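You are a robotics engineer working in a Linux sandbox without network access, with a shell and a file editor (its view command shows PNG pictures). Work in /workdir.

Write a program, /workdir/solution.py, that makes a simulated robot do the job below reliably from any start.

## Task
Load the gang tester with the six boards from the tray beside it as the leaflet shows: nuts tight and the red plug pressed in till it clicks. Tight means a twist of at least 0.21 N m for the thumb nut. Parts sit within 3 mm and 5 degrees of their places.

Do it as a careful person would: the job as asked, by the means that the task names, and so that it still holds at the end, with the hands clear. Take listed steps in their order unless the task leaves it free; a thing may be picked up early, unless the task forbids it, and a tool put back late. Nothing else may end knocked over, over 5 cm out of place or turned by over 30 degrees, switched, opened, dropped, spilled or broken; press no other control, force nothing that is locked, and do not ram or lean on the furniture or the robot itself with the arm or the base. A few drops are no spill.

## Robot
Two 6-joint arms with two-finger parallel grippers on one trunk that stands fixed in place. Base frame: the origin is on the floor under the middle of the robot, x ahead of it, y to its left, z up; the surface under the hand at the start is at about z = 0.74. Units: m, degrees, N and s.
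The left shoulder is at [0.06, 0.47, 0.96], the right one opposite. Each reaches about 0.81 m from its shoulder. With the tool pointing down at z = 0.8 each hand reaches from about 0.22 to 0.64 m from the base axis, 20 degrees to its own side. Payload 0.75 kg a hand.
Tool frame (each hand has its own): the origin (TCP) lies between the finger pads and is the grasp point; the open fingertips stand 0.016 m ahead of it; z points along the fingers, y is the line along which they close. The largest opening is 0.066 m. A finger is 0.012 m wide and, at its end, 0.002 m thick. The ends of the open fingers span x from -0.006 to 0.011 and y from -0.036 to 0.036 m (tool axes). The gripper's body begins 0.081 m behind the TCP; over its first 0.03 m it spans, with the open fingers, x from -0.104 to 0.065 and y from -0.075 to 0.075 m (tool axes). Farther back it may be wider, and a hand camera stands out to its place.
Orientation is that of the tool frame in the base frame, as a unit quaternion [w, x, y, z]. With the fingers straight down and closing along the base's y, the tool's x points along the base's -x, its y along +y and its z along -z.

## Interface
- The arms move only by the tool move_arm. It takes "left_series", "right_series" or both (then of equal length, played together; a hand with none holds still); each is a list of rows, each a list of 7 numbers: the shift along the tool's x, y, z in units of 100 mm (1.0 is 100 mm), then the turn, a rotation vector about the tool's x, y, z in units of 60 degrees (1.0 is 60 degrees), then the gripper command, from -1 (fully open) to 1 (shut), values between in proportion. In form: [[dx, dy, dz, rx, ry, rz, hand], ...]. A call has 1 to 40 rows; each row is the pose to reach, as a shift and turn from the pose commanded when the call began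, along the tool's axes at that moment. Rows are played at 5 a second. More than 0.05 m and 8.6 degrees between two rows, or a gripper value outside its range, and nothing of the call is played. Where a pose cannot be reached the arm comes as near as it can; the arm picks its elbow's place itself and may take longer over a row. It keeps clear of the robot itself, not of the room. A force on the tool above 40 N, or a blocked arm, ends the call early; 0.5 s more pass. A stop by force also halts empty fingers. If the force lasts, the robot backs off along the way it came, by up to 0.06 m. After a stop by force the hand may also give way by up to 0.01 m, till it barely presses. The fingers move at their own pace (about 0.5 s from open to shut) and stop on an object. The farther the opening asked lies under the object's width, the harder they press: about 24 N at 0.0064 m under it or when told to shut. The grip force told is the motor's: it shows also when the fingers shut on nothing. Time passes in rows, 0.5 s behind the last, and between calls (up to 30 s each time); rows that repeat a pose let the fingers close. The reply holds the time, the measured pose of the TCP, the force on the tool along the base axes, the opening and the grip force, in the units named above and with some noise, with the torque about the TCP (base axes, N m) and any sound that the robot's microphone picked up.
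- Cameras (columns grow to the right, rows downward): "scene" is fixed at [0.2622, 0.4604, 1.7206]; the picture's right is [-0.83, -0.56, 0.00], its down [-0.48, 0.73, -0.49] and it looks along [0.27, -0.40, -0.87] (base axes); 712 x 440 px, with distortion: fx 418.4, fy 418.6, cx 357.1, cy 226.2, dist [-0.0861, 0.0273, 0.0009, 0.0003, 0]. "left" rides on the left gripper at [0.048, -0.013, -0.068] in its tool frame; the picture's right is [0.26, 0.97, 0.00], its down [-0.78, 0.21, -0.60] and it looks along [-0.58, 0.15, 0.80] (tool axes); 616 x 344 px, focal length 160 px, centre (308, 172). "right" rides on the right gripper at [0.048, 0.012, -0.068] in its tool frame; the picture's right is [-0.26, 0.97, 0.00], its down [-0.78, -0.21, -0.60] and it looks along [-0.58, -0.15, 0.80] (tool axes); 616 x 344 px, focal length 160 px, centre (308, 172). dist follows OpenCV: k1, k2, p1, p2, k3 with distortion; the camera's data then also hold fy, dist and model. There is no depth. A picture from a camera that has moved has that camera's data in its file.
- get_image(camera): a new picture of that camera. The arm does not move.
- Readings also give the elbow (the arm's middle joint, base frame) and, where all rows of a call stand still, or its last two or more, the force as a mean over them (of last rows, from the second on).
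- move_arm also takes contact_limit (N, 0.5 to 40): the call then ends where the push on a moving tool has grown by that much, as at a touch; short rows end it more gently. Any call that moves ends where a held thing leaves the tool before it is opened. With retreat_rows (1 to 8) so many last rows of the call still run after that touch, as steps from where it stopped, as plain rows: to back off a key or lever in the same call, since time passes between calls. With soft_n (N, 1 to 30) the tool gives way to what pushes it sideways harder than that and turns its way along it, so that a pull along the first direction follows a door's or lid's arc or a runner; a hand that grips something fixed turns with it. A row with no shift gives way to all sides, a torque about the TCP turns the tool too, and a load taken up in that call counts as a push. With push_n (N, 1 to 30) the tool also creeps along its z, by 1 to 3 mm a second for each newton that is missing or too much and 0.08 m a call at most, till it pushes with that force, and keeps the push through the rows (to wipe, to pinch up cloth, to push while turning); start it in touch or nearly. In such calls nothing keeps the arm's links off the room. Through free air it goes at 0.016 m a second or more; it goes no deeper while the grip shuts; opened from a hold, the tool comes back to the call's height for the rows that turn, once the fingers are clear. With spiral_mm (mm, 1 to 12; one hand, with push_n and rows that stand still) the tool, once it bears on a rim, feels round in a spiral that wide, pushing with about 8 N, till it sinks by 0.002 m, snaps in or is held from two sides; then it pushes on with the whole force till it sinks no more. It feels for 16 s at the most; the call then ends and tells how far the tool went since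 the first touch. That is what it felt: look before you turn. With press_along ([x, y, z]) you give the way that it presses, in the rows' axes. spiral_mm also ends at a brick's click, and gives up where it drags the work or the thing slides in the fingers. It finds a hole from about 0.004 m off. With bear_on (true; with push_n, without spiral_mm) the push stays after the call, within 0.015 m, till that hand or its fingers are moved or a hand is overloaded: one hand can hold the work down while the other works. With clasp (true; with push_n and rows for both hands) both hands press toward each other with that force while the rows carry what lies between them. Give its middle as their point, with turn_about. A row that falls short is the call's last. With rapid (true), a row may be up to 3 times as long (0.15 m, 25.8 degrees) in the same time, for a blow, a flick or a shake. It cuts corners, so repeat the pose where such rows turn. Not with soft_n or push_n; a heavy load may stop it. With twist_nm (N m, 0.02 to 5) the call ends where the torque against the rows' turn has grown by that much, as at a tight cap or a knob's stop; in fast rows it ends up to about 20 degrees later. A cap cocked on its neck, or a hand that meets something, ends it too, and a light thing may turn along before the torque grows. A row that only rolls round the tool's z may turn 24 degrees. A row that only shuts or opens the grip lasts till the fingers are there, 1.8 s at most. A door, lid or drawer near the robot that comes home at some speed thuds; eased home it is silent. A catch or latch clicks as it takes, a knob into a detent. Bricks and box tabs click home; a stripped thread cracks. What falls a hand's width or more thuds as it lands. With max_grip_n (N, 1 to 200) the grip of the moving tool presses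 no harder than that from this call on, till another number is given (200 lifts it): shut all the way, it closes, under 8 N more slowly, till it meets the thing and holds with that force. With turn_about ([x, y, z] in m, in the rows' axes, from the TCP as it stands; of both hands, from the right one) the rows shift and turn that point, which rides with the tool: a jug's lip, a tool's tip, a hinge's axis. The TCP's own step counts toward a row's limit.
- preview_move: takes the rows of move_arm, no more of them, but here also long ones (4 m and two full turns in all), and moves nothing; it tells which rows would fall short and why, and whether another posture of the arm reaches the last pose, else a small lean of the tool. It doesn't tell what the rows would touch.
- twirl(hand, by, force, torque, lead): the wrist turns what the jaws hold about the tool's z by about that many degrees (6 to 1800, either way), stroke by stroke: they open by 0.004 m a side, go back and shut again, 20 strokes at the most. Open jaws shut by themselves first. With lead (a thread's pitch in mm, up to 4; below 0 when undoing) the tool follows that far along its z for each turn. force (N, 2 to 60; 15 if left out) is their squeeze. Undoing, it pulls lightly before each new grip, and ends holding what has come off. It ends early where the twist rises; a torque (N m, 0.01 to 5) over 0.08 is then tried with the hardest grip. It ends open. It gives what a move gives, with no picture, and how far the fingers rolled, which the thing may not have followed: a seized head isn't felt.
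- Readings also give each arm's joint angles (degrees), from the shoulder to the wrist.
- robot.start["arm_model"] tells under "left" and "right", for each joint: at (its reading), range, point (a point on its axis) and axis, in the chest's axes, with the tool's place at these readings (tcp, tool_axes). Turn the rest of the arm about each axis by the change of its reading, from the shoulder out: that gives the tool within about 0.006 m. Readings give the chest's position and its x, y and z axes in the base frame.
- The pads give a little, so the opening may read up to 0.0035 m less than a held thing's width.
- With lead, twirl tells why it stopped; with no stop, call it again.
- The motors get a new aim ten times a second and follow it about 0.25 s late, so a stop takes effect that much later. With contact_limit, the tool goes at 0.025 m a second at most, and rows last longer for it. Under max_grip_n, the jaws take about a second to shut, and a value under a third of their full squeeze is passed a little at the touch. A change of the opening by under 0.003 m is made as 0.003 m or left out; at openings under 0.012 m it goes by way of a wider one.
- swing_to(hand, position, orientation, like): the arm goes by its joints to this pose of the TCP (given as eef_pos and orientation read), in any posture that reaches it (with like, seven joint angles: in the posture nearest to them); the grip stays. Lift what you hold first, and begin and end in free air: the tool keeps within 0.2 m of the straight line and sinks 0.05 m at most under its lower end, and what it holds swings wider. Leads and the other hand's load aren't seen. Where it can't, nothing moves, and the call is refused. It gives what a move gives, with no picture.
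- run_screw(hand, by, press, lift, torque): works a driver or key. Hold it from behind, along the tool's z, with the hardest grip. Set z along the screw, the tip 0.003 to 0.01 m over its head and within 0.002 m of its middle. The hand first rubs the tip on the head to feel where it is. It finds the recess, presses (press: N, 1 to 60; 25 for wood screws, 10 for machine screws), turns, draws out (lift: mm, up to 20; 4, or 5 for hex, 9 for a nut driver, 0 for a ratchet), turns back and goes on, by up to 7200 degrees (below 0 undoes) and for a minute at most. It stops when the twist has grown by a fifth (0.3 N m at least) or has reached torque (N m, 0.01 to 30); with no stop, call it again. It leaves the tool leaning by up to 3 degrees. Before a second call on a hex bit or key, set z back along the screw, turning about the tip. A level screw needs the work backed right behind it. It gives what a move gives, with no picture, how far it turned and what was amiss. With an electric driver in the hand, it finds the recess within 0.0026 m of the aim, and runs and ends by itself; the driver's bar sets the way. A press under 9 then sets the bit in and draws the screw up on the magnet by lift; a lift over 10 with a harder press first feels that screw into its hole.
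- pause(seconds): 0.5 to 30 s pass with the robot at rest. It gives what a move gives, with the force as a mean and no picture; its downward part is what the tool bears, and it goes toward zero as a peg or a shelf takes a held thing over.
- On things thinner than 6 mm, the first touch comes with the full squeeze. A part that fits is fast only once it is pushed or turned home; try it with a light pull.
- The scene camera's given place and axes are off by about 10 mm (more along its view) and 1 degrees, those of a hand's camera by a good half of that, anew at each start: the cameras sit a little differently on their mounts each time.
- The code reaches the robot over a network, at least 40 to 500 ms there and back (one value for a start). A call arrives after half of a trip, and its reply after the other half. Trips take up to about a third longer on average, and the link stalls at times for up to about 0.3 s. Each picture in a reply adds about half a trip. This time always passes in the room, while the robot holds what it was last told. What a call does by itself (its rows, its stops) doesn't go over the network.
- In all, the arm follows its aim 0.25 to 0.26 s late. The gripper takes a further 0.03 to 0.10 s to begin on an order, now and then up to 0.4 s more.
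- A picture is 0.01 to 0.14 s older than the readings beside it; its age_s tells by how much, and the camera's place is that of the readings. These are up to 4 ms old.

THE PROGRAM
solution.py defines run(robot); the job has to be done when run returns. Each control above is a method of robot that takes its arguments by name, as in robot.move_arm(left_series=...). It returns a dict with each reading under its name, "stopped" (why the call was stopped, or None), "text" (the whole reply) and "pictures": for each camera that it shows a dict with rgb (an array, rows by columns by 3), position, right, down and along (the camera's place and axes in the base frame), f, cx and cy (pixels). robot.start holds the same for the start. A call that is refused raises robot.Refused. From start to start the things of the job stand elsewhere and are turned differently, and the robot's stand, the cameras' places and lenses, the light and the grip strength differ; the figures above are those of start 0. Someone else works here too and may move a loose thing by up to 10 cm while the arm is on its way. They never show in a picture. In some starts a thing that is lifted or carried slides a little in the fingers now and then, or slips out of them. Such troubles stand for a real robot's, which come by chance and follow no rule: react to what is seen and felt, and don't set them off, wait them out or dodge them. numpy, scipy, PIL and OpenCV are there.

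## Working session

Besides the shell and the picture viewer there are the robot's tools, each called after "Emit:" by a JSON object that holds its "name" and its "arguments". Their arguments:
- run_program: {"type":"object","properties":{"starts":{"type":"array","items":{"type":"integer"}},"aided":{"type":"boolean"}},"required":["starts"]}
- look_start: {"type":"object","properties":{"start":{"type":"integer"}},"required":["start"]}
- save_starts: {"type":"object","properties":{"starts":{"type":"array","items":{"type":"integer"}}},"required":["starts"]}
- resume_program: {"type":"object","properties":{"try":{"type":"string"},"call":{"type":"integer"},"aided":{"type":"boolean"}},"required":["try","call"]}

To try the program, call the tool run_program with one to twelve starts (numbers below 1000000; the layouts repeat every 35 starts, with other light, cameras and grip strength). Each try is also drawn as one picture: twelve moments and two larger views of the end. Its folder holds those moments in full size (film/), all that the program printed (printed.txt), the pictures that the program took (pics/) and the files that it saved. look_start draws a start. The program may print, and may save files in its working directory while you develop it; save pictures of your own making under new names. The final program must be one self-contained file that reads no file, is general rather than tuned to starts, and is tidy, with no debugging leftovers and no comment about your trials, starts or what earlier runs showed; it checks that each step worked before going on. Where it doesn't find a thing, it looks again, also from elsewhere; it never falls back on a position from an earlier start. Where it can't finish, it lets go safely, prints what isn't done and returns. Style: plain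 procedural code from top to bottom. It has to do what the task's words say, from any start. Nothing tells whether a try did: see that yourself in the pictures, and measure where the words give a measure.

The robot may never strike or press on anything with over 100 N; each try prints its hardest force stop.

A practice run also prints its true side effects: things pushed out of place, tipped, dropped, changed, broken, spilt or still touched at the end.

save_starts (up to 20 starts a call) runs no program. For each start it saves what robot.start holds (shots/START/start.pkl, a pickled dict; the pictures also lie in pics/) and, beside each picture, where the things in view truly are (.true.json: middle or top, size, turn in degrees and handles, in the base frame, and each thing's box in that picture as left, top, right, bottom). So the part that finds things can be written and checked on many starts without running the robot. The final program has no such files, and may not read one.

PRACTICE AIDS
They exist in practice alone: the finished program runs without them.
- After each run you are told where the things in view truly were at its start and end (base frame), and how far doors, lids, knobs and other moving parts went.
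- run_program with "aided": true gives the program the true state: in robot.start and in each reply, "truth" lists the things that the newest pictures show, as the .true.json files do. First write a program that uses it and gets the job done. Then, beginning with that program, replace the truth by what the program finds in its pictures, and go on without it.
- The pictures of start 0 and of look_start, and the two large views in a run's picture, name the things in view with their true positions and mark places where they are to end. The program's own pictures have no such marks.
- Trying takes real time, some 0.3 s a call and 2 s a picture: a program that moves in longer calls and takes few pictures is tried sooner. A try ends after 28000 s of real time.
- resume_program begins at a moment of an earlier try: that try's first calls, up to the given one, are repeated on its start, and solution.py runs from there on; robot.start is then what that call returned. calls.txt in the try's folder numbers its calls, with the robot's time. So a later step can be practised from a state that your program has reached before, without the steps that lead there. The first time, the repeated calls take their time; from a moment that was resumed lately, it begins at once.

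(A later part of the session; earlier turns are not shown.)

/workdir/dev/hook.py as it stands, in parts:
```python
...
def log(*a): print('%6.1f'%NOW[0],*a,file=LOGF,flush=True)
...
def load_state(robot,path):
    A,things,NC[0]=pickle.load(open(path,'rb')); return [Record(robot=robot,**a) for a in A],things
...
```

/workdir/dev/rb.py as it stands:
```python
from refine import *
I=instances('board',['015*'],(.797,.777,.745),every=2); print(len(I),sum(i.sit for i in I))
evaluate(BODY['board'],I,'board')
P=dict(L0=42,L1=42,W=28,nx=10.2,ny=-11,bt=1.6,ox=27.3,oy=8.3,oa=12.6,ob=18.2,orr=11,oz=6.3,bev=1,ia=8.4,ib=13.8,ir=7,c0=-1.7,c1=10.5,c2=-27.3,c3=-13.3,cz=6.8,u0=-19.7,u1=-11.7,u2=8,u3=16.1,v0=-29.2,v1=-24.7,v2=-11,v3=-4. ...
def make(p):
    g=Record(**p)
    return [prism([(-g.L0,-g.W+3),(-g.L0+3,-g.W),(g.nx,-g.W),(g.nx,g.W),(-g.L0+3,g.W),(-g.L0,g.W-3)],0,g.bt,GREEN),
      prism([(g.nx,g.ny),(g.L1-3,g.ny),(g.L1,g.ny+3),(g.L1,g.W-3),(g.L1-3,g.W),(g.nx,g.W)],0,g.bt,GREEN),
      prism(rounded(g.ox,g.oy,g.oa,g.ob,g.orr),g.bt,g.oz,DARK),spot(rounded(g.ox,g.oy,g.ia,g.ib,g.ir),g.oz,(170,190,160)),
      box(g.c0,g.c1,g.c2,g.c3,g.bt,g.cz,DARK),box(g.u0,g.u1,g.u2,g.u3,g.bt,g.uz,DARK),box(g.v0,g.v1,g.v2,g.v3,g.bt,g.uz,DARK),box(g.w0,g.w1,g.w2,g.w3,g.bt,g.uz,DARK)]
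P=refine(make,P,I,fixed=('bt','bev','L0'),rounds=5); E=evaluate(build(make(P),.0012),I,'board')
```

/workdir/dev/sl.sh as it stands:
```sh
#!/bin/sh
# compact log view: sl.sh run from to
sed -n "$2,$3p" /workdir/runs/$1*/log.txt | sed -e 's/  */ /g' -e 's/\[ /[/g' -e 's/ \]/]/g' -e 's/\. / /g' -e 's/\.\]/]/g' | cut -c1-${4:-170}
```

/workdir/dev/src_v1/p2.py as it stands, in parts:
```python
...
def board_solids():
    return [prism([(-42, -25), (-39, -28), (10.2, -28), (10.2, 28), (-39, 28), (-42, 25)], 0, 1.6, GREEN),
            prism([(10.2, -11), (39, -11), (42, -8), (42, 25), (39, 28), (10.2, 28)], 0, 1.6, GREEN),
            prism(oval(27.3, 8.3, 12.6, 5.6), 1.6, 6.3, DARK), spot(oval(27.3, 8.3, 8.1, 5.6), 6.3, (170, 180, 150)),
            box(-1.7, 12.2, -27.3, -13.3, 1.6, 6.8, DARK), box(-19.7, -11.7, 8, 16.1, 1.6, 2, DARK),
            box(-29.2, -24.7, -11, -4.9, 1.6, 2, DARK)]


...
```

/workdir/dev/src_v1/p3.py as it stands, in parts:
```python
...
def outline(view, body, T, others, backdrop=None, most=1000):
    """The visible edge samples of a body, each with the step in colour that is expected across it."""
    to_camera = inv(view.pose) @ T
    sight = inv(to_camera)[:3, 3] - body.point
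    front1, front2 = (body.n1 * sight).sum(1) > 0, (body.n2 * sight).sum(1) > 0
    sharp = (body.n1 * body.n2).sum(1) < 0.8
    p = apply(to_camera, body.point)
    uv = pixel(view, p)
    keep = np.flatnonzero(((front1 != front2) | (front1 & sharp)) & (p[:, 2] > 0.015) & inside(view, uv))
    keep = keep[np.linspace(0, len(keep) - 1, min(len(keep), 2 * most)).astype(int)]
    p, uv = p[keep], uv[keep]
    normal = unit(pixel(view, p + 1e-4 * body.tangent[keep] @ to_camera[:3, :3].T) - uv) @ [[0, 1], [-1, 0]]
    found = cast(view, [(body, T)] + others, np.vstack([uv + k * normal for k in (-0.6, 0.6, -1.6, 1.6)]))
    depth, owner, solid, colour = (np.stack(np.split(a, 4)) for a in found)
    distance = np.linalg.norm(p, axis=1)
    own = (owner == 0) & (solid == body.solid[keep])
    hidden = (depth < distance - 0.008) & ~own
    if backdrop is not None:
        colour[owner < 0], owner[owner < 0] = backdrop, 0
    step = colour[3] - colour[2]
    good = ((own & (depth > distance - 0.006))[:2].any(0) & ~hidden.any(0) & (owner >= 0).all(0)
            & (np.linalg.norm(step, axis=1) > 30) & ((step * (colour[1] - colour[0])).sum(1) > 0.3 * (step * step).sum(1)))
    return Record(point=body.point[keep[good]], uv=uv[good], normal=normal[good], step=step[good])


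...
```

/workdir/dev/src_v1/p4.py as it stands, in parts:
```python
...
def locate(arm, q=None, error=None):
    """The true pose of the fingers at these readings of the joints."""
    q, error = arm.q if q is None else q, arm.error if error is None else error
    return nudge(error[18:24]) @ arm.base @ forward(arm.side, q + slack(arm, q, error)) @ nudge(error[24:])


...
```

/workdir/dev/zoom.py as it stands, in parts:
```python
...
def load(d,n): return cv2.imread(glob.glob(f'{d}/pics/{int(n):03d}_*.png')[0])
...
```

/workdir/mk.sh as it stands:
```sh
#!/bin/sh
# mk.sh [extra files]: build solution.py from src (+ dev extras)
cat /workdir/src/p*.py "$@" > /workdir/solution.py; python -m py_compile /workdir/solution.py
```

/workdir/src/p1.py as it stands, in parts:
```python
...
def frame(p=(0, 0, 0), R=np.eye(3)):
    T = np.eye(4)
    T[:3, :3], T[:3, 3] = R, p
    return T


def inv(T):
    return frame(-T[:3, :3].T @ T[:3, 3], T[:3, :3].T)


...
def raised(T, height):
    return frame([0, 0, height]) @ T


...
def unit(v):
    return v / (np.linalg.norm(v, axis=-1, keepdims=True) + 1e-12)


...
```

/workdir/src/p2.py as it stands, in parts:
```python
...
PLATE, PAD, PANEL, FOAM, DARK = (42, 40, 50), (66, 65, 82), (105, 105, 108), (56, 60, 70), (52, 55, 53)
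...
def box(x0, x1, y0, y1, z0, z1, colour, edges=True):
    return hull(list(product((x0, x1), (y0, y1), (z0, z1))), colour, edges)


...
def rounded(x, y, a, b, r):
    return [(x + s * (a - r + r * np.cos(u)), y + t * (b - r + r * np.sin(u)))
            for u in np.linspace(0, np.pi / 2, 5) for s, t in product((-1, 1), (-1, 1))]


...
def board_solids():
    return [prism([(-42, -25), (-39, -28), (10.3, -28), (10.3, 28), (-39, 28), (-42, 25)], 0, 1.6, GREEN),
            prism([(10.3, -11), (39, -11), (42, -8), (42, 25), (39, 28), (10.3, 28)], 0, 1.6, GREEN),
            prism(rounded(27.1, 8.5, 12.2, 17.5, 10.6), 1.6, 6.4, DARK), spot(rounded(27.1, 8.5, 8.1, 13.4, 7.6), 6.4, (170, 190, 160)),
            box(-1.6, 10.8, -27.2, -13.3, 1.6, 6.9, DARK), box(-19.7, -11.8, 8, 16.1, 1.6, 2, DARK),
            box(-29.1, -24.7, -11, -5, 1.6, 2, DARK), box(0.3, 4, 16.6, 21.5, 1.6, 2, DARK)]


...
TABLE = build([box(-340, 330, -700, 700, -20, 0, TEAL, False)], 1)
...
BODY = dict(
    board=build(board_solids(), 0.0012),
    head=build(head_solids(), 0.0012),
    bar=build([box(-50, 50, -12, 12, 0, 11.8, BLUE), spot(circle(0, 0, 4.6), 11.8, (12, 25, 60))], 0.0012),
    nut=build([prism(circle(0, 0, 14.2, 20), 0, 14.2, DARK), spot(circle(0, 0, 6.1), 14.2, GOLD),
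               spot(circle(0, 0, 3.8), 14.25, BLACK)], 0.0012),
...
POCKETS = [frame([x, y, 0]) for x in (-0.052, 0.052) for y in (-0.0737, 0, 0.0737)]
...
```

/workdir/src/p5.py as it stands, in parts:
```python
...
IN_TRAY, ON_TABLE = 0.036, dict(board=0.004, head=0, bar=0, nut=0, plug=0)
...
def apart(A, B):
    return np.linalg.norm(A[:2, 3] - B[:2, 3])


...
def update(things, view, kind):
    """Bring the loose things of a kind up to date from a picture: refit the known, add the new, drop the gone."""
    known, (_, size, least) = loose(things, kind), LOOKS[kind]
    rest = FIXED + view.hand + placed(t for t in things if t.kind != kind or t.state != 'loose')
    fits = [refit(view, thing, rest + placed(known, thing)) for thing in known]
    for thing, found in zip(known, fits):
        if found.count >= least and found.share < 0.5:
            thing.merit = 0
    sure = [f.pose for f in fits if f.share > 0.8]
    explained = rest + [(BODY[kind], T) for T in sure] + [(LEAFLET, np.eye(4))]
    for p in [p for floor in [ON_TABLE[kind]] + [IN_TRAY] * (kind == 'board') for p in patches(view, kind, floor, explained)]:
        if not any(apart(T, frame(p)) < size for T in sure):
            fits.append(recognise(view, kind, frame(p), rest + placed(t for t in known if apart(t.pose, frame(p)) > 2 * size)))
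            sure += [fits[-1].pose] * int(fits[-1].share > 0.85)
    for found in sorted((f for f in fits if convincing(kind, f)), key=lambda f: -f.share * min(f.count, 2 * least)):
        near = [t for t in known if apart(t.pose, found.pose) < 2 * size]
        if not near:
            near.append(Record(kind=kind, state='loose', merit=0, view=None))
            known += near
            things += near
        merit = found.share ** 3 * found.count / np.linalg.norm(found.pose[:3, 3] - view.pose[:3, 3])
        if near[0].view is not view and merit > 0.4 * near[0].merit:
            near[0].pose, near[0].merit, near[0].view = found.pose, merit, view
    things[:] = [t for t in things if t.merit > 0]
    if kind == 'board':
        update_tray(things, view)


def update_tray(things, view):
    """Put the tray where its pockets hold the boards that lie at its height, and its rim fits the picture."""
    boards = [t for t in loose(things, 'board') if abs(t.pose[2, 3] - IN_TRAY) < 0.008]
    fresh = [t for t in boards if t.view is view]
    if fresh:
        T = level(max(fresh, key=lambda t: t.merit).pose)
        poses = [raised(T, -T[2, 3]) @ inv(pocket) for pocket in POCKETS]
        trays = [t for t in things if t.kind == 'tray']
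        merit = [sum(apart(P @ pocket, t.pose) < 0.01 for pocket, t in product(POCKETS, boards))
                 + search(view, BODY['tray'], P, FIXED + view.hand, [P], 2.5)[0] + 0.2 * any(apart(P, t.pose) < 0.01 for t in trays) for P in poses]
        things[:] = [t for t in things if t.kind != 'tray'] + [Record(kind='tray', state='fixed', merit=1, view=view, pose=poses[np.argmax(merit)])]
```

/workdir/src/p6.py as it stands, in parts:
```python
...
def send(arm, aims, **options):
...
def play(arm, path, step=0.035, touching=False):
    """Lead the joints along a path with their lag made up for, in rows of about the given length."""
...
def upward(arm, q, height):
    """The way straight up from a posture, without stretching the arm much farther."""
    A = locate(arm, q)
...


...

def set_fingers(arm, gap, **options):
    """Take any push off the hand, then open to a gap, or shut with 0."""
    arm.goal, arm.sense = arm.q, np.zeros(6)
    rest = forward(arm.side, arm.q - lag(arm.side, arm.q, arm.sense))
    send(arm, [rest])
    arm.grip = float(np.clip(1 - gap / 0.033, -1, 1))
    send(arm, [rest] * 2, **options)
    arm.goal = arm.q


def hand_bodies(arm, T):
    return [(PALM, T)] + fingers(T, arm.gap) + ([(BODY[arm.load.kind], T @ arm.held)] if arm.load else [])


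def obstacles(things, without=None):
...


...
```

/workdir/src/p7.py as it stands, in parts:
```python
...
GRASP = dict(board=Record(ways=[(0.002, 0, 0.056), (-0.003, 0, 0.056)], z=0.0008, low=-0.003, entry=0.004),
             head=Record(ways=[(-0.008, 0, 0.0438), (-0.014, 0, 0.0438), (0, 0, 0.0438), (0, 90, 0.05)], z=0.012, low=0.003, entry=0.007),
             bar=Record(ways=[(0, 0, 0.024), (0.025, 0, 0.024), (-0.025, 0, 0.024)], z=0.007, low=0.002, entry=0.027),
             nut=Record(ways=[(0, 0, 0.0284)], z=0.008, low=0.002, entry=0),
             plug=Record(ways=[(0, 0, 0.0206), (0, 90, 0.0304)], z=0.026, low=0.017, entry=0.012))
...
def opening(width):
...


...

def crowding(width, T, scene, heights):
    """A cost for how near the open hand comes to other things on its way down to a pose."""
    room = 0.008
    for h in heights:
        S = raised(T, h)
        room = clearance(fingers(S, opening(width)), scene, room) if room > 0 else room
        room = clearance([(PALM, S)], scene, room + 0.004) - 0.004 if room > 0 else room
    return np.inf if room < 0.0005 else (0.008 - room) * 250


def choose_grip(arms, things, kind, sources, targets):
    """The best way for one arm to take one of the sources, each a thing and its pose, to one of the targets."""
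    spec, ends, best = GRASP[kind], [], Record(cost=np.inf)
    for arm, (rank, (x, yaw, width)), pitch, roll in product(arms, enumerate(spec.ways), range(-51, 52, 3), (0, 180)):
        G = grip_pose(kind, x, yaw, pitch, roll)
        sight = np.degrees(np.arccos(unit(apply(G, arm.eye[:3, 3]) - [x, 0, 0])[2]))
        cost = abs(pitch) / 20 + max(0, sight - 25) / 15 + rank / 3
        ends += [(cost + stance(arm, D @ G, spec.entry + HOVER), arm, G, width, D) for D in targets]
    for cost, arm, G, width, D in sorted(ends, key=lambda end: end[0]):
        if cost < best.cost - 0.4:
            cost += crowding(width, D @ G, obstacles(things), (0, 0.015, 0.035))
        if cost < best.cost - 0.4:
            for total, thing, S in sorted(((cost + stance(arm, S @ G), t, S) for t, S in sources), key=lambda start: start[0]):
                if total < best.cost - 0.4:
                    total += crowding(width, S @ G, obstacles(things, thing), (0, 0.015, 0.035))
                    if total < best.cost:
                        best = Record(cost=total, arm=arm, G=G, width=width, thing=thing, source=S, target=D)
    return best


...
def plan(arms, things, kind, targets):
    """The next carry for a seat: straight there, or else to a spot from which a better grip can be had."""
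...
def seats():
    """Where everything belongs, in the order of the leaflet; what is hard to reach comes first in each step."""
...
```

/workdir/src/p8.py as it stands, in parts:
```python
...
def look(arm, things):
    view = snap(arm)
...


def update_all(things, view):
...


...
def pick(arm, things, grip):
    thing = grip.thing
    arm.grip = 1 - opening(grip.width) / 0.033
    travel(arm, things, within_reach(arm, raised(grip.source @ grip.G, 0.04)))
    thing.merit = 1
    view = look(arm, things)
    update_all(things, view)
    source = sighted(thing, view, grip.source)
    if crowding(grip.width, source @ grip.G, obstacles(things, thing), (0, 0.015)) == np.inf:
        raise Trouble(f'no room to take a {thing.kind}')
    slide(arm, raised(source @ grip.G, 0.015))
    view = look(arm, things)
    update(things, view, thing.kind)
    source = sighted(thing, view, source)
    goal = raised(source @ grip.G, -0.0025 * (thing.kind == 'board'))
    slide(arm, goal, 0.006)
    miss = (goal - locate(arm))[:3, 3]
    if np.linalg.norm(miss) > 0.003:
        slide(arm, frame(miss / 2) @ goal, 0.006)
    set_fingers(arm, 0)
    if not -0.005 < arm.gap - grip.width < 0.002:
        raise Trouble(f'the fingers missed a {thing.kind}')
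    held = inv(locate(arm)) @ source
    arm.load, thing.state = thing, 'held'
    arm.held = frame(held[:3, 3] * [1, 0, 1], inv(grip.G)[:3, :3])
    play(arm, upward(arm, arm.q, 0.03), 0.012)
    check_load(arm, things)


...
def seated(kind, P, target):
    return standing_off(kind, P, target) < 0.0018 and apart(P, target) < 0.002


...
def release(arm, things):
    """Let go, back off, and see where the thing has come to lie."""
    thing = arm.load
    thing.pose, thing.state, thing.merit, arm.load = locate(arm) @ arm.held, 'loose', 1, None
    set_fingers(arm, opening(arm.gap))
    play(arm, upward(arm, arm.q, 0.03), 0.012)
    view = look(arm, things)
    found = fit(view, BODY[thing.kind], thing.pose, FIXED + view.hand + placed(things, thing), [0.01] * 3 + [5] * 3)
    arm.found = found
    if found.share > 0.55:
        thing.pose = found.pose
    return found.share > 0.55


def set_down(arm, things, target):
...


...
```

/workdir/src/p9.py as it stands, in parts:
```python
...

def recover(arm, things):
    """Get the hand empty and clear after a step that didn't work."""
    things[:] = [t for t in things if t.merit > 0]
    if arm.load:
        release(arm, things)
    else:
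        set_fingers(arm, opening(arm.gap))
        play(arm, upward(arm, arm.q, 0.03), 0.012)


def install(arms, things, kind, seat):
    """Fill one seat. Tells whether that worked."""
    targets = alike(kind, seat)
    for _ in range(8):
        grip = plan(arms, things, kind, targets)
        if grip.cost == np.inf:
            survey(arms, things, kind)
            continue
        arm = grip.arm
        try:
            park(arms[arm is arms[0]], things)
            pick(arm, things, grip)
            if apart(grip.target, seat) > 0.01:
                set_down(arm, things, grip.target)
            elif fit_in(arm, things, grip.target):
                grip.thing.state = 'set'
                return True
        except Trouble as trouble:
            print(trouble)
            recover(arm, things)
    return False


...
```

View /workdir/v/a.png

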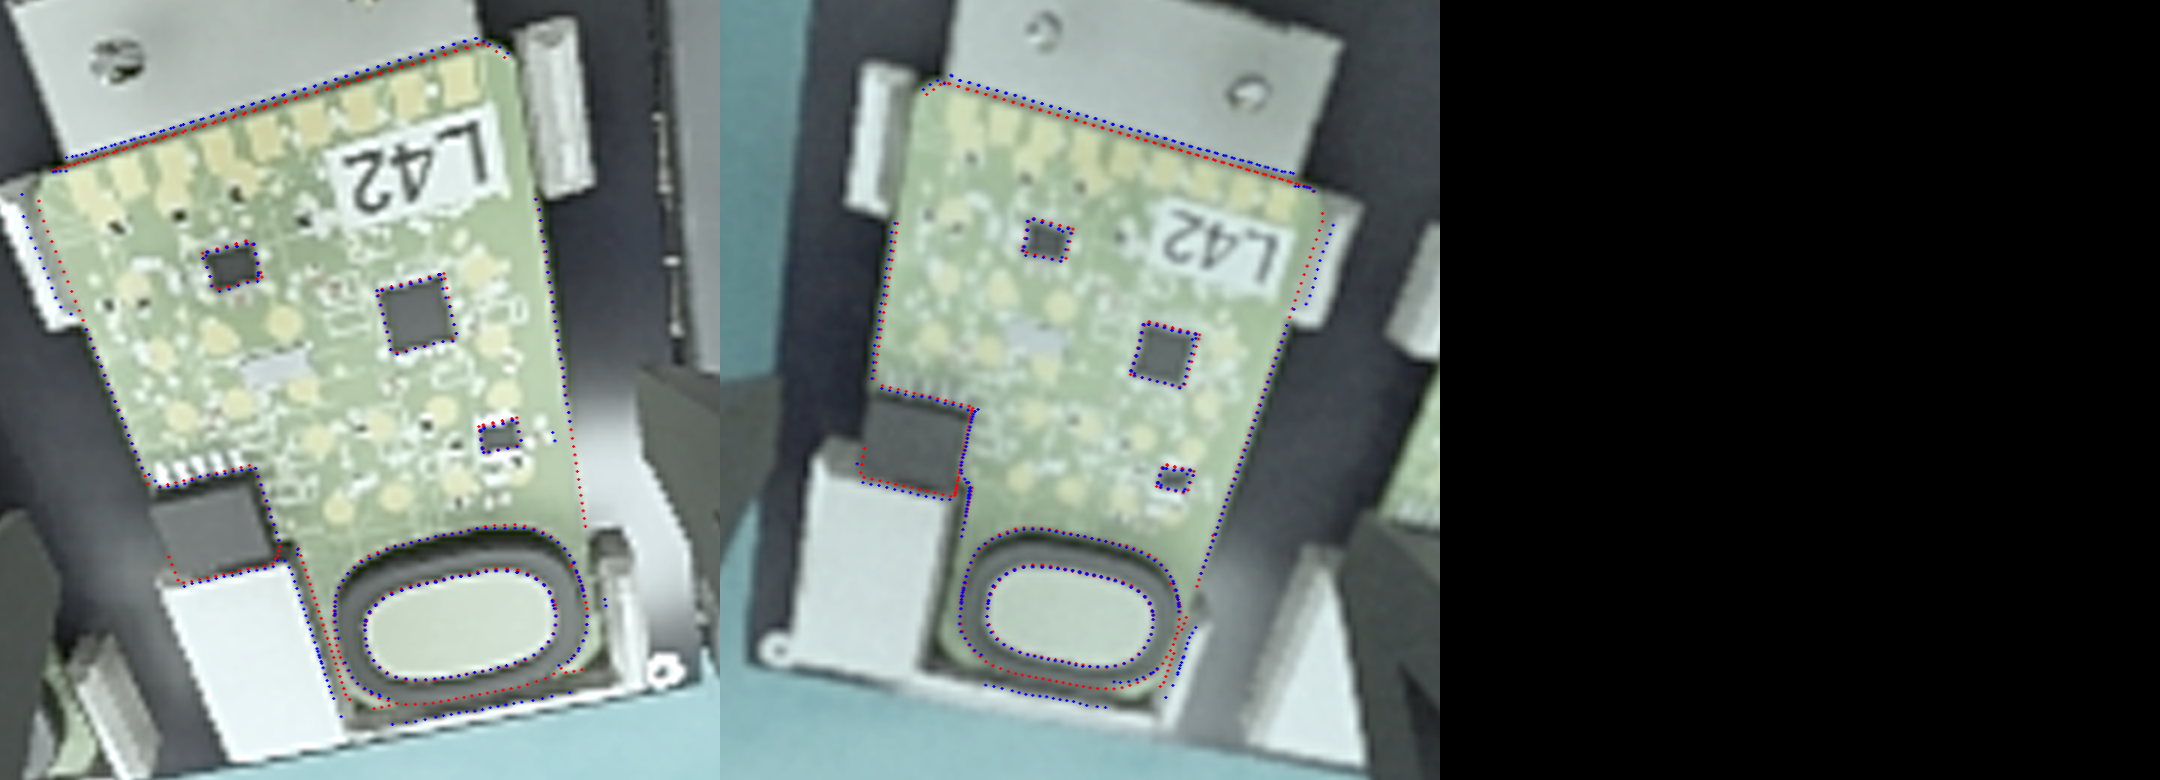

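```bash
cd /workdir && python - <<'E'
p='src/p3.py'; s=open(p).read()
s=s.replace("""    hidden = (depth < distance - 0.008) & ~own
""","""    intricate = np.array([False] + [other is not TABLE and other is not BODY['tray'] for other, _ in others] + [False])
    hidden = (depth < distance + np.where(intricate[owner], 0.007, -0.008)) & ~own
""")
open(p,'w').write(s)
E
cd dev; python rb.py
```

```text
215 127
57 mean [ -0.14  -0.01  -0.04   0.09   0.29  -0.01   0.46   0.94 332.39] 
   std [ 0.81  0.57  0.44  0.35  0.55  0.09  0.62  0.03 44.81] up pct [-0.43 -0.28  0.54  1.09  2.11]
0 138 [0.36 0.91] 0.5651534385369572
1 143 [0.27 0.93] 0.27066802755868563
2 143 [0.27 0.93] 0.07815975916769344
3 143 [0.27 0.93] 0.018617203984933526
4 143 [0.27 0.93] 0.008299770909587018
{'L0': 42.0, 'L1': 41.9, 'W': 28.1, 'nx': 10.1, 'ny': -11.1, 'bt': 1.6, 'ox': 26.9, 'oy': 8.5, 'oa': 12.2, 'ob': 17.5, 'orr': 10.6, 'oz': 6.3, 'bev': 1.0, 'ia': 8.1, 'ib': 13.4, 'ir': 7.6, 'c0': -1.7, 'c1': 10.4, 'c2': -27.2, 'c3': -13.3, 'cz': 6.9, 'u0': -19.9, 'u1': -12.0, 'u2': 8.0, 'u3': 16.0, 'v0': -29.2, 'v1': -24.8, 'v2': -10.9, 'v3': -5.0, 'w0': 0.2, 'w1': 3.9, 'w2': 16.6, 'w3': 21.5, 'uz': 2.0}
58 mean [ -0.03  -0.03   0.1    0.04   0.16  -0.02   0.47   0.94 331.6 ] 
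   std [ 0.75  0.58  0.29  0.31  0.43  0.1   0.49  0.04 44.69] up pct [-0.11 -0.01  0.37  0.86  2.2 ]
```

```bash
cd /workdir && grep -l "left the tool" runs/*/log.txt runs/*/printed.txt; for d in runs/009* runs/010* runs/011*; do echo $d $(grep -c "fingers 0 " $d/log.txt); done; dev/sl.sh 015_start4 14 42 160; for d in runs/015*; do echo $d; grep "load v" $d/log.txt | sed -e 's/  */ /g' -e 's/\[ /[/g'| awk '{gsub(/[\[\]]/,""); if ($7*$7+$8*$8>2.5 || $9*$9>9) print $1,$3,$5,$7,$8,$9}' | tr '\n' ';'; echo; done
```

```text
runs/015_start13/log.txt
runs/015_start4/log.txt
runs/015_start9/log.txt
runs/015_start13/printed.txt
runs/015_start4/printed.txt
runs/015_start9/printed.txt
runs/009_start15
runs/009_start2
runs/009_start6
runs/009_start9
runs/010_start2 1
runs/010_start9 0
runs/011_start2 6
runs/011_start9 5
 110.8 travel l [-59 354 89] err [-0.6 -0.4 -0.3 -0.1 -0.1 -0.1] q [24 21 124 -99 17 -61] cpu 0.1
 110.8 look 1 call 28 True [2.8 1.7 1.5]
 110.8 update board8 head6 bar3 nut3 plug1 new [] gone [] cpu 1.2
 114.7 slide l by [-2.1 -0.9 -27] err [-0.9 -0.4 -1.2 0.1 -0 0] F [0 -0.1 1.7]
 114.7 look 2 call 30 False [0 0 0]
 117.6 slide l by [0.7 0.3 -16.1] err [1.3 -1.4 2.5 -0 -0.3 -0.2] F [-2.5 1.5 4.1]
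 118.8 slide l by [-1.9 2.1 -3.7] err [2.4 -2.2 3.7 -0.1 -0.7 -0.2] F [3.3 -1.2 7.3]
 121.2 fingers 0 ->54.7 moved [-0.2 0.2 0.1] F [-1.6 0.4 -0.1]
 122.6 load v3 + 0.94/398 slip [0 -0.3 0.3] off [-108.9 270.4 9.6 -0.5 -0.2 0.1] up 9.9 Fz -6 TRUE [-43 352 67] y-90 t0
 127.9 travel l [51 82 101] err [-2.1 0.7 -3.5 0.2 0 0.1] q [44 62 40 -34 52 -123] cpu 0.6
 127.9 load v4 + 0.88/427 slip [0.2 0 -0.3] off [-1.6 1 29.2 0.3 -0.1 0.3] up 29.5 Fz 3 TRUE [64 83 87] y-90 t1
 129.7 slide l by [1.6 -0.8 -16.2] err [-0.2 -1.7 2 -0.1 -0.2 0.1] F [-6.4 6.2 1]
 129.7 load v5 + 0.82/440 slip [-0 0.1 1] off [-0.1 -1.5 15.2 -0 0.8 -0] up 15.8 Fz 1 TRUE [65 80 73] y-90 t0
 132.6 load v6 + 0.88/418 slip [0.1 -0.5 -0] off [0.8 -0.8 -0.8 -0 -0.3 0.2] up -0.5 Fz 8 TRUE [66 81 57] y-90 t0
 135.0 fingers 66 ->65.7 moved [-0.1 -0 0.3] F [3.1 -2.9 -1.4]
 136.8 look 7 call 47 True [0.1 -0.3 -0]
 136.8 RELEASED board 0.89/433 [0.8 -0.6 -0.2 -0.9 -0.3 0.2] up 0.3 TRUE [66 81 57] y-90 t0
 136.8 STATE 1 call 47 cpu 68 real 204
 136.8 PLAN board l c2.9 p0 from [61 355 37 -0] to [-210 30 4 0] call 47 cpu 5.6
 149.8 travel l [66 355 90] err [-1.1 -1.7 0.6 -0 -0 -0.2] q [14 55 44 3 79 10] cpu 0.3
 149.8 look 8 call 50 False [0 0 0]
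 149.8 update board7 head6 bar3 nut3 plug1 new [] gone [] cpu 0.7
 152.0 slide l by [2.2 1.2 -27.7] err [-1 -1.7 1.2 -0.1 0 -0.4] F [1.5 -1 2]
 152.0 look 9 call 52 False [0 0 0]
 154.1 slide l by [1 1.5 -19.1] err [-0.1 -1.8 1.2 -0.2 -0.2 -0.2] F [1.9 -0.9 3.5]
 156.6 fingers 0 ->54.7 moved [1.5 0.1 3.6] F [1.1 0 0.4]
 158.3 load v10 - 0.97/438 slip [1.3 2.7 0.9] off [273.5 322.2 62.5 -0.2 0.7 0.1] up 63.1 Fz -5 TRUE [63 352 70] y-90 t0
 163.3 TEXT move_arm | left joints allow a turn about the tool's z of: [220.0, -120.0] stopped in row 13 (left hand): the held thing left the tool; the commande
 164.1 TROUBLE <run_path>.Trouble: stopped in row 13 (left hand): the held thing left the tool; the commanded pose is now the measured one
runs/015_start13
317.9 v42 0.79/437 1.3 -2. 0.3;
runs/015_start2
208.4 v18 0.84/417 1.5 -0.6 0.4;237.1 v25 0.84/443 0.4 2.7 0.4;317.8 v46 0.81/471 0.9 -1.7 -0.8;401.6 v59 0.84/524 0.9 -1.5 0.5;466.9 v75 0.81/487 1.5 -1.5 1.1;486.6 v81 0.69/477 1.2 -1.2 -0.2;586.9 v94 0.79/478 1.5 1.5 0.1;604.8 v97 0.84/460 0.6 -1.9 0.1;812.6 v128 0.89/464 1.3 -1.1 0.6;836.7 v134 0.85/481 2.7 -1.2 0.5;862.1 v141 0.86/479 1.3 -1. 0.6;
runs/015_start4
158.3 v10 0.97/438 1.3 2.7 0.9;
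runs/015_start9
199.8 v14 0.77/451 1.5 1.6 0.1;245.2 v21 0.92/412 1.7 0.7 1.3;321.6 v34 0.84/433 1. -2.3 2.4;356.9 v44 0.70/415 -0.4 1.8 3.1;372.2 v48 0.78/413 1.4 -2.9 -1.3;grep: runs/009_start15/log.txt: No such file or directory
grep: runs/009_start2/log.txt: No such file or directory
grep: runs/009_start6/log.txt: No such file or directory
grep: runs/009_start9/log.txt: No such file or directory
```

```bash
cd /workdir && python - <<'E'
p='src/p2.py'; s=open(p).read()
s=s.replace("(10.3, -28), (10.3, 28)","(10.1, -28), (10.1, 28)").replace("[(10.3, -11),","[(10.1, -11),").replace("(39, 28), (10.3, 28)]","(39, 28), (10.1, 28)]").replace("rounded(27.1, 8.5","rounded(26.9, 8.5").replace("1.6, 6.4, DARK","1.6, 6.3, DARK").replace("7.6), 6.4,","7.6), 6.3,")
s=s.replace("box(-1.6, 10.8, -27.2, -13.3, 1.6, 6.9, DARK), box(-19.7, -11.8, 8, 16.1,","box(-1.7, 10.4, -27.2, -13.3, 1.6, 6.9, DARK), box(-19.9, -12, 8, 16,").replace("box(-29.1, -24.7, -11, -5,","box(-29.2, -24.8, -11, -5,").replace("box(0.3, 4, 16.6","box(0.2, 3.9, 16.6")
open(p,'w').write(s)
E
cat > dev/ex10.py <<'E'
def main(robot):
    arms,things=load_state(robot,'/workdir/runs/015_start9/state_0.pkl')
    GRASP['board'].low=-0.003
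    g=plan(arms,things,'board',[seats()[0][1]]); g.G=g.G@frame([0,0,.004])
    play.__defaults__=(0.02,False)
    try:
        pick(g.arm,things,g); set_down(g.arm,things,g.target)
    except Trouble as e: log(e)
E
./mk.sh dev/hook.py dev/ex10.py; sed -n 24,28p runs/015_start9/calls.txt
```

```text
24 79.8 s get_image
25 81.3 s move_arm
26 108.2 s swing_to
27 114.0 s move_arm
28 114.2 s get_image
```

Emit:
{"name": "resume_program", "arguments": {"try": "runs/015_start9", "call": 25, "aided": true}}

```text
start 9: the program ran to its end; ended at 111 s after 13 calls; force stops 0; side effects: none; picture: runs/016_start9/film.png
truly, at the start (base frame, m): untested board middle [0.555, 0.354, 0.777], turned -115.0 degrees; probe head middle [0.388, -0.248, 0.751], turned -102.0 degrees; untested board middle [0.524, 0.287, 0.777], turned -115.0 degrees; probe head middle [0.438, -0.326, 0.751], turned -126.0 degrees; untested board middle [0.493, 0.22, 0.777], turned -115.0 degrees; probe head middle [0.384, -0.411, 0.751], turned -75.0 degrees; untested board middle [0.46, 0.397, 0.777], turned -115.0 degrees; probe head middle [0.549, -0.244, 0.751], turned -94.0 degrees; untested board middle [0.429, 0.33, 0.777], turned -115.0 degrees; probe head middle [0.573, -0.335, 0.751], turned -84.0 degrees; untested board middle [0.399, 0.263, 0.777], turned -115.0 degrees; probe head middle [0.508, -0.406, 0.751], turned -118.0 degrees; clamp bar middle [0.646, -0.262, 0.746], turned -77.0 degrees; clamp bar middle [0.696, -0.329, 0.746], turned -94.0 degrees; clamp bar middle [0.67, -0.386, 0.746], turned -84.0 degrees; thumb nut middle [0.616, -0.437, 0.747], turned -79.0 degrees
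truly, at the end (base frame, m): untested board middle [0.555, 0.354, 0.777], turned -115.0 degrees; probe head middle [0.388, -0.248, 0.751], turned -102.0 degrees; untested board middle [0.524, 0.287, 0.777], turned -115.0 degrees; probe head middle [0.438, -0.326, 0.751], turned -126.0 degrees; untested board middle [0.493, 0.22, 0.777], turned -115.0 degrees; probe head middle [0.384, -0.411, 0.751], turned -75.0 degrees; untested board middle [0.46, 0.397, 0.777], turned -115.0 degrees; probe head middle [0.549, -0.244, 0.751], turned -94.0 degrees; untested board middle [0.391, 0.094, 0.745], turned -178.0 degrees; probe head middle [0.573, -0.335, 0.751], turned -84.0 degrees; untested board middle [0.399, 0.263, 0.777], turned -115.0 degrees; probe head middle [0.508, -0.406, 0.751], turned -118.0 degrees; clamp bar middle [0.646, -0.262, 0.746], turned -77.0 degrees; clamp bar middle [0.696, -0.329, 0.746], turned -94.0 degrees; clamp bar middle [0.67, -0.386, 0.746], turned -84.0 degrees; thumb nut middle [0.616, -0.437, 0.747], turned -79.0 degrees
```

```bash
cd /workdir && dev/sl.sh 016 1 30 170
```

```text
 0.0 PLAN board l c2.4 p0 from [-129 361 36 -24] to [-210 30 4 -90] call 25 cpu 1.8
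 91.8 travel l [-124 359 85] err [-1.4 -0.7 0.9 -0.2 -0 0] q [20 21 110 3 47 -4] cpu 0.1
 91.8 look 1 call 28 False [0 0 0]
 91.8 update board7 head6 bar3 nut3 plug1 new [] gone [] cpu 1.8
 95.8 slide l by [-0.3 0.1 -25.7] err [-0.4 0 -0.1 -0.3 -0 0.2] F [0.9 -0.2 1.8]
 95.8 look 2 call 30 False [0 0 0]
 99.7 slide l by [0.6 0.1 -17.4] err [-0.6 0.8 -0.1 0.2 0.2 0.2] F [0.1 -0.4 2.2]
 101.9 fingers 0 ->54.7 moved [-0.7 0.2 0.1] F [-2.3 0.8 0.6]
 103.6 load v3 - 0.96/413 slip [-0.7 0.4 -0.4] off [79.3 330.9 61.9 0.3 -0.1 65.3] up 62.1 Fz -6 TRUE [-130 360 67] y-115 t1
 110.5 TEXT move_arm | left joints allow a turn about the tool's z of: [150.0, -200.0] stopped in row 18 (left hand): the held thing left the tool; the commanded pose is 
 111.4 stopped in row 18 (left hand): the held thing left the tool; the commanded pose is now the measured one
```

```bash
cd /workdir && python - <<'E'
p='src/p5.py'; s=open(p).read()
s=s.replace("""        near = [t for t in known if apart(t.pose, found.pose) < 2 * size]
""","""        sight = unit(found.pose[:3, 3] - view.pose[:3, 3])
        near = [t for t in known if apart(t.pose, found.pose) < 2 * size
                or np.linalg.norm(np.cross(t.pose[:3, 3] - view.pose[:3, 3], sight)) < size]
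""")
s=s.replace("poses = [raised(T, -T[2, 3]) @ inv(pocket) for pocket in POCKETS]","poses = [raised(T, -IN_TRAY) @ inv(pocket) for pocket in POCKETS]")
open(p,'w').write(s)

p='src/p6.py'; s=open(p).read()
a=s.index('def set_fingers'); b=s.index('def hand_bodies')
s=s[:a]+'''def ease(arm):
    """Take any push off the hand."""
    arm.goal, arm.sense = arm.q, np.zeros(6)
    play(arm, [arm.q])


def set_fingers(arm, gap, **options):
    """Open to a gap, or shut with 0, while the arm holds still."""
    arm.grip = float(np.clip(1 - gap / 0.033, -1, 1))
    send(arm, [arm.aim] * 2, **options)


'''+s[b:]
open(p,'w').write(s)

p='src/p7.py'; s=open(p).read()
s=s.replace("def crowding(width, T, scene, heights):","def crowding(width, T, scene):").replace("for h in heights:\n        S","for h in (0, 0.015, 0.035):\n        S").replace(", (0, 0.015, 0.035))",")")
open(p,'w').write(s)

p='src/p8.py'; s=open(p).read()
s=s.replace("if crowding(grip.width, source @ grip.G, obstacles(things, thing), (0, 0.015)) == np.inf:","if crowding(grip.width - 0.003, raised(source @ grip.G, 0.002), obstacles(things, thing)) == np.inf:")
s=s.replace("    if np.linalg.norm(miss) > 0.003:\n","    if np.linalg.norm(miss * [1, 1, 0.7]) > 0.0035:\n")
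s=s.replace("    set_fingers(arm, opening(arm.gap))\n","    ease(arm)\n    set_fingers(arm, opening(arm.gap))\n")
s=s.replace("< 0.0018 and apart","< 0.0019 and apart")
open(p,'w').write(s)

p='src/p9.py'; s=open(p).read()
a=s.index('def recover'); b=s.index('def install')
s=s[:a]+'''def recover(arm, things):
    """Get the hand empty and clear after a step that didn't work, and see what lies under it."""
    if arm.load and arm.gap > 0.012:
        release(arm, things)
    else:
        if arm.load:
            arm.load.merit, arm.load = 0, None
        set_fingers(arm, opening(arm.gap) if arm.gap > 0.012 else 0.066)
    things[:] = [t for t in things if t.merit > 0]
    play(arm, upward(arm, arm.q, max(0.01, 0.15 - locate(arm)[2, 3])))
    update_all(things, look(arm, things))


'''+s[b:]
s=s.replace("for _ in range(8):","for _ in range(10):")
open(p,'w').write(s)
E
./mk.sh dev/hook.py dev/ex9.py; cat > dev/sum.sh <<'E'
#!/bin/sh
for d in /workdir/runs/$1*; do basename $d; grep -E "RELEASED|TROUBLE|FAILED|REFUSED|Error|RESULT" $d/log.txt | sed -e 's/  */ /g' -e 's/\[ /[/g' -e 's/\. / /g' -e 's/RELEASED //' -e 's/<run_path>.Trouble: //' -e 's/TRUE //' | cut -c1-${2:-110}; grep STATE $d/log.txt | tail -1; done
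E
chmod +x dev/sum.sh
```

```text
(no output)
```

Emit:
{"name": "run_program", "arguments": {"starts": [2,9,13], "aided": true}}

```text
start 2: the program ran to its end; ended at 1096 s after 600 calls; force stops 1, the hardest at 40 N; side effects: none; picture: runs/017_start2/film.png
truly, at the start (base frame, m): untested board middle [0.487, 0.367, 0.777], turned -79.0 degrees; probe head middle [0.405, -0.249, 0.751], turned -87.0 degrees; untested board middle [0.502, 0.295, 0.777], turned -79.0 degrees; probe head middle [0.368, -0.319, 0.751], turned -91.0 degrees; untested board middle [0.516, 0.223, 0.777], turned -79.0 degrees; probe head middle [0.47, -0.399, 0.751], turned -87.0 degrees; untested board middle [0.385, 0.347, 0.777], turned -79.0 degrees; probe head middle [0.527, -0.266, 0.751], turned -100.0 degrees; untested board middle [0.4, 0.275, 0.777], turned -79.0 degrees; probe head middle [0.55, -0.344, 0.751], turned -86.0 degrees; untested board middle [0.414, 0.203, 0.777], turned -79.0 degrees; probe head middle [0.542, -0.413, 0.751], turned -93.0 degrees; clamp bar middle [0.694, -0.263, 0.746], turned -106.0 degrees; clamp bar middle [0.665, -0.324, 0.746], turned -98.0 degrees; clamp bar middle [0.697, -0.378, 0.746], turned -97.0 degrees; thumb nut middle [0.611, -0.395, 0.747], turned -97.0 degrees
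truly, at the end (base frame, m): untested board middle [0.493, 0.051, 0.797], turned 90.0 degrees; probe head middle [0.591, -0.014, 0.814], turned -85.0 degrees; untested board middle [0.492, -0.031, 0.797], turned 90.0 degrees; probe head middle [0.368, -0.319, 0.751], turned -91.0 degrees; untested board middle [0.624, -0.03, 0.797], turned -90.0 degrees; probe head middle [0.47, -0.399, 0.751], turned -87.0 degrees; untested board middle [0.625, -0.112, 0.797], turned -90.0 degrees; probe head middle [0.527, -0.266, 0.751], turned -100.0 degrees; untested board middle [0.624, 0.051, 0.797], turned -90.0 degrees; probe head middle [0.55, -0.344, 0.751], turned -86.0 degrees; untested board middle [0.493, -0.111, 0.797], turned 90.0 degrees; probe head middle [0.542, -0.413, 0.751], turned -93.0 degrees; clamp bar middle [0.694, -0.263, 0.746], turned -106.0 degrees; clamp bar middle [0.665, -0.324, 0.746], turned -98.0 degrees; clamp bar middle [0.697, -0.378, 0.746], turned -97.0 degrees; thumb nut middle [0.611, -0.395, 0.747], turned -97.0 degrees
the fingers missed a board
stopped in row 3 (right hand): the force on the tool passed its limit at 40 N (the readings are from after the stop); the commanded pose is now the measured one

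start 9: the program ran to its end; ended at 509 s after 247 calls; force stops 4, the hardest at 40 N; side effects: none; picture: runs/017_start9/film.png
truly, at the start (base frame, m): untested board middle [0.555, 0.354, 0.777], turned -115.0 degrees; probe head middle [0.388, -0.248, 0.751], turned -102.0 degrees; untested board middle [0.524, 0.287, 0.777], turned -115.0 degrees; probe head middle [0.438, -0.326, 0.751], turned -126.0 degrees; untested board middle [0.493, 0.22, 0.777], turned -115.0 degrees; probe head middle [0.384, -0.411, 0.751], turned -75.0 degrees; untested board middle [0.46, 0.397, 0.777], turned -115.0 degrees; probe head middle [0.549, -0.244, 0.751], turned -94.0 degrees; untested board middle [0.429, 0.33, 0.777], turned -115.0 degrees; probe head middle [0.573, -0.335, 0.751], turned -84.0 degrees; untested board middle [0.399, 0.263, 0.777], turned -115.0 degrees; probe head middle [0.508, -0.406, 0.751], turned -118.0 degrees; clamp bar middle [0.646, -0.262, 0.746], turned -77.0 degrees; clamp bar middle [0.696, -0.329, 0.746], turned -94.0 degrees; clamp bar middle [0.67, -0.386, 0.746], turned -84.0 degrees; thumb nut middle [0.616, -0.437, 0.747], turned -79.0 degrees
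truly, at the end (base frame, m): untested board middle [0.554, 0.354, 0.777], turned -115.0 degrees; probe head middle [0.388, -0.248, 0.751], turned -102.0 degrees; untested board middle [0.644, 0.035, 0.804], turned -94.0 degrees; probe head middle [0.438, -0.326, 0.751], turned -126.0 degrees; untested board middle [0.351, 0.001, 0.745], turned -180.0 degrees; probe head middle [0.384, -0.411, 0.751], turned -75.0 degrees; untested board middle [0.619, 0.055, 0.816], turned -89.0 degrees; probe head middle [0.549, -0.244, 0.751], turned -94.0 degrees; untested board middle [0.63, 0.055, 0.808], turned -81.0 degrees; probe head middle [0.573, -0.335, 0.751], turned -84.0 degrees; untested board middle [0.612, 0.058, 0.824], turned -97.0 degrees; probe head middle [0.508, -0.406, 0.751], turned -118.0 degrees; clamp bar middle [0.646, -0.262, 0.746], turned -77.0 degrees; clamp bar middle [0.696, -0.329, 0.746], turned -94.0 degrees; clamp bar middle [0.67, -0.386, 0.746], turned -84.0 degrees; thumb nut middle [0.616, -0.437, 0.747], turned -79.0 degrees
stopped in row 5 (left hand): the held thing left the tool; the commanded pose is now the measured one
stopped in row 14 (left hand): the force on the tool passed its limit at 40 N (the readings are from after the stop); the commanded pose is now the measured one
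stopped in row 12 (left hand): the force on the tool passed its limit at 40 N (the readings are from after the stop); the commanded pose is now the measured one
stopped in row 3 (left hand): the force on the tool passed its limit at 40 N (the readings are from after the stop); the commanded pose is now the measured one
stopped in row 12 (left hand): the force on the tool passed its limit at 40 N (the readings are from after the stop); the commanded pose is now the measured one

start 13: the program ran to its end; ended at 1474 s after 817 calls; force stops 1, the hardest at 49 N; side effects: none; picture: runs/017_start13/film.png
truly, at the start (base frame, m): untested board middle [0.559, 0.39, 0.777], turned -91.0 degrees; probe head middle [0.393, -0.248, 0.751], turned -74.0 degrees; untested board middle [0.558, 0.316, 0.777], turned -91.0 degrees; probe head middle [0.347, -0.332, 0.751], turned -102.0 degrees; untested board middle [0.558, 0.242, 0.777], turned -91.0 degrees; probe head middle [0.425, -0.412, 0.751], turned -54.0 degrees; untested board middle [0.455, 0.391, 0.777], turned -91.0 degrees; probe head middle [0.522, -0.27, 0.751], turned -97.0 degrees; untested board middle [0.454, 0.317, 0.777], turned -91.0 degrees; probe head middle [0.593, -0.267, 0.751], turned -83.0 degrees; untested board middle [0.454, 0.243, 0.777], turned -91.0 degrees; probe head middle [0.527, -0.336, 0.751], turned -96.0 degrees; clamp bar middle [0.687, -0.27, 0.746], turned -101.0 degrees; clamp bar middle [0.648, -0.333, 0.746], turned -92.0 degrees; clamp bar middle [0.69, -0.382, 0.746], turned -91.0 degrees; thumb nut middle [0.585, -0.438, 0.747], turned -74.0 degrees
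truly, at the end (base frame, m): untested board middle [0.625, -0.112, 0.797], turned -90.0 degrees; probe head middle [0.393, -0.248, 0.751], turned -74.0 degrees; untested board middle [0.493, -0.029, 0.797], turned 90.0 degrees; probe head middle [0.347, -0.332, 0.751], turned -102.0 degrees; untested board middle [0.493, -0.111, 0.797], turned 90.0 degrees; probe head middle [0.591, -0.028, 0.837], turned -90.0 degrees; untested board middle [0.493, 0.051, 0.797], turned 90.0 degrees; probe head middle [0.617, 0.004, 0.81], turned -98.0 degrees; untested board middle [0.625, 0.053, 0.797], turned -90.0 degrees; probe head middle [0.599, -0.045, 0.813], turned -94.0 degrees; untested board middle [0.625, -0.03, 0.797], turned -90.0 degrees; probe head middle [0.652, -0.071, 0.814], turned -95.0 degrees; clamp bar middle [0.687, -0.27, 0.746], turned -101.0 degrees; clamp bar middle [0.648, -0.333, 0.746], turned -92.0 degrees; clamp bar middle [0.69, -0.382, 0.746], turned -91.0 degrees; thumb nut middle [0.585, -0.438, 0.747], turned -74.0 degrees
the fingers missed a board
stopped in row 13 (right hand): the force on the tool passed its limit at 49 N (the readings are from after the stop); the commanded pose is now the measured one
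a head is not where it was
```

```bash
cd /workdir; dev/sum.sh 017
```

```text
017_start13
 137.2 board 0.99/359 [0.7 -0.6 0.1 0.3 -0.1 -0.1] up 0.3 [66 81 57.] y-90 t0
 168.6 board 0.94/501 [-1.6 -0.6 -1.1 -0.1 -0.5 -0.6] up -0.7 [-213 29 5.] y-91 t0
 212.5 board 0.91/366 [1 0.7 0.3 -0.3 -0.5 -0.1] up 0.8 [-66 1 57.] y90 t0
 252.7 board 0.91/373 [0.8 -0.7 0.3 0.7 -0.3 -0.1] up 0.8 [-66 81 57.] y90 t0
 282.6 board 0.90/536 [1.1 -0.7 -0.6 0.3 -0.1 -0.2] up -0.4 [-209 29 5.] y0 t0
 331.5 board 0.95/310 [0.7 0.7 -0.4 0 -0.1 -0.2] up -0.3 [66 1 57.] y-90 t0
 356.2 TROUBLE the fingers missed a board
 396.2 board 0.89/533 [-1.4 0.3 -0.4 0.3 0 0.3] up -0.2 [-212 30 5.] y0 t0
 445.9 board 0.97/389 [1 0.1 0.3 -0.6 -0.1 -0.1] up 0.6 [66 -82 57.] y-90 t0
 485.8 board 0.94/506 [-1.7 0.4 -0.2 0.1 -0.2 0.5] up -0.0 [-212 30 5.] y-89 t0
 530.1 board 0.90/367 [0.9 0.7 0.2 0.3 -0.5 -0.1] up 0.7 [-66 -81 57.] y90 t0
 637.6 head 0.93/521 [-0.4 0.7 2.6 1.3 0.7 0.6] up 3.4 [32 0 69.] y-90 t0
 735.7 head 0.94/571 [-0.3 0.7 2.5 0.8 0.6 0.6] up 3.1 [32 0 69.] y-90 t0
 817.1 TROUBLE stopped in row 13 (right hand): the force on the tool passed its limit at 49 N (the readings ar
 820.9 head 0.26/476 [-3.1 19.5 37.4 -5.6 -1.5 4.7] up 40.1 [37 30 71.] y-79 t21
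 952.1 head 0.53/501 [9.8 -1.4 19.2 10.5 -10.8 1.4] up 27.9 [40 -6 80.] y-87 t27
 955.5 TROUBLE a head is not where it was
1104.9 head 0.87/427 [0.2 -1 21.1 2.6 -13.2 2 ] up 27.7 [29 -2 88.] y-88 t13
1227.8 head 0.18/563 [-0.2 -16.2 15.4 11 -13.1 -1.3] up 25.1 [32 -20 74.] y-95 t14
1369.2 head 0.81/623 [0.3 0.3 31.5 0.1 0.9 0.4] up 31.9 [32 0 97.] y-90 t0
1474.0 head 0.82/613 [-0.3 1.7 31.3 0 0.4 0.3] up 31.5 [32 2 97.] y-90 t0
1474.0 FAILED 6
1474.0 STATE 15 call 817 cpu 329 real 2461
017_start2
 144.9 board 0.98/364 [0.1 -0.6 0.6 -0.5 0.1 -0 ] up 0.9 [65 81 57.] y-90 t0
 183.1 board 0.96/394 [0.8 -0.9 0.4 0.2 -0.1 0.1] up 0.6 [-66 -1 57.] y90 t0
 220.6 board 0.91/381 [1.2 -0.6 0.9 1 -1 -0.1] up 2.0 [-66 81 57.] y90 t0
 249.9 board 0.93/382 [1.1 -0.7 0.9 0.8 -1 0.1] up 2.0 [-66 81 57.] y90 t0
 278.6 board 0.92/382 [1.1 -0.7 0.7 0.6 -1 0.1] up 1.7 [-66 81 57.] y90 t0
 309.1 board 0.87/579 [-0.7 -1.1 -0.4 -0.1 0.1 -0.2] up -0.3 [-211 28 5.] y0 t0
 452.7 board 0.98/370 [0.3 -0.4 0.5 -0.2 0 0.2] up 0.6 [65 0 57.] y-90 t0
 489.3 board 0.93/558 [-2.1 1.7 -0.3 0.4 0.3 -0.3] up 0.2 [-213 31 5.] y0 t0
 537.7 board 0.97/368 [0.6 0.2 0.6 -0.4 0 0.3] up 0.8 [66 -82 57.] y-90 t0
 563.7 TROUBLE the fingers missed a board
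 607.7 board 0.79/560 [-0.2 0.3 0 0.2 -0.4 -0.9] up 0.4 [-212 30 5.] y-91 t0
 644.7 board 0.97/420 [0.7 0.7 0.2 -0.2 -0.1 -0 ] up 0.3 [-66 -81 57.] y90 t0
 758.0 head 0.86/580 [-0.6 0.4 3.2 0.3 2 0.2] up 4.2 [32 0 69.] y-90 t0
 861.6 head 0.90/572 [-0.8 0.4 3.2 0.3 0.8 0.7] up 3.6 [32 1 69.] y-90 t0
 967.1 head 0.89/574 [-0.6 0.3 3.3 0.4 1 0.4] up 3.9 [32 0 69.] y-90 t0
1034.8 TROUBLE stopped in row 3 (right hand): the force on the tool passed its limit at 40 N (the readings are
1038.8 head 0.57/584 [-3 15.8 9.8 -0 12.4 4.7] up 15.3 [32 16 74.] y-85 t15
1095.6 FAILED 6
1095.6 STATE 15 call 600 cpu 286 real 1554
017_start9
 133.9 board 0.93/533 [-0.7 -1.3 -0.6 -0.6 -0.3 0 ] up -0.1 [-211 28 5.] y180 t0
 151.6 TROUBLE stopped in row 5 (left hand): the held thing left the tool; the commanded pose is now the measu
 190.4 TROUBLE stopped in row 14 (left hand): the force on the tool passed its limit at 40 N (the readings are
 195.2 board 0.30/500 [8.3 -5.3 58.8 -3 -3.8 0.3] up 61.9 far
 230.5 board 0.91/530 [-1.2 1.1 -1.8 -0.3 0.1 -0.3] up -1.5 [-210 30 5.] y180 t0
 277.8 TROUBLE stopped in row 12 (left hand): the force on the tool passed its limit at 40 N (the readings are
 281.8 board 0.34/516 [4.9 -5.2 44.2 -2.6 -3 -0 ] up 46.8 [67 89 68.] y-81 t13
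 318.7 board 0.93/508 [0.5 -2.1 -2.2 -0.5 0.1 -0.3] up -1.9 [-209 28 5.] y180 t0
 389.8 TROUBLE stopped in row 3 (left hand): the force on the tool passed its limit at 40 N (the readings are 
 394.2 board 0.21/526 [8.4 -6.6 82.2 -6.7 -8 -1.6] up 89.0 far
 431.7 board 0.94/507 [1.2 -2.4 -1.8 -1 0.3 0.2] up -1.0 [-209 30 5.] y-180 t0
 467.0 TROUBLE stopped in row 12 (left hand): the force on the tool passed its limit at 40 N (the readings are
 471.2 board 0.26/460 [6.4 -6.4 36.2 -2.4 -2.8 -0 ] up 38.6 [60 85 76.] y-89 t17
 509.0 board 0.92/533 [1.4 -0.5 -3 -0.9 0.2 -0.2] up -2.4 [-208 31 5.] y-180 t0
 509.0 FAILED 0
 509.0 STATE 15 call 247 cpu 125 real 515
```

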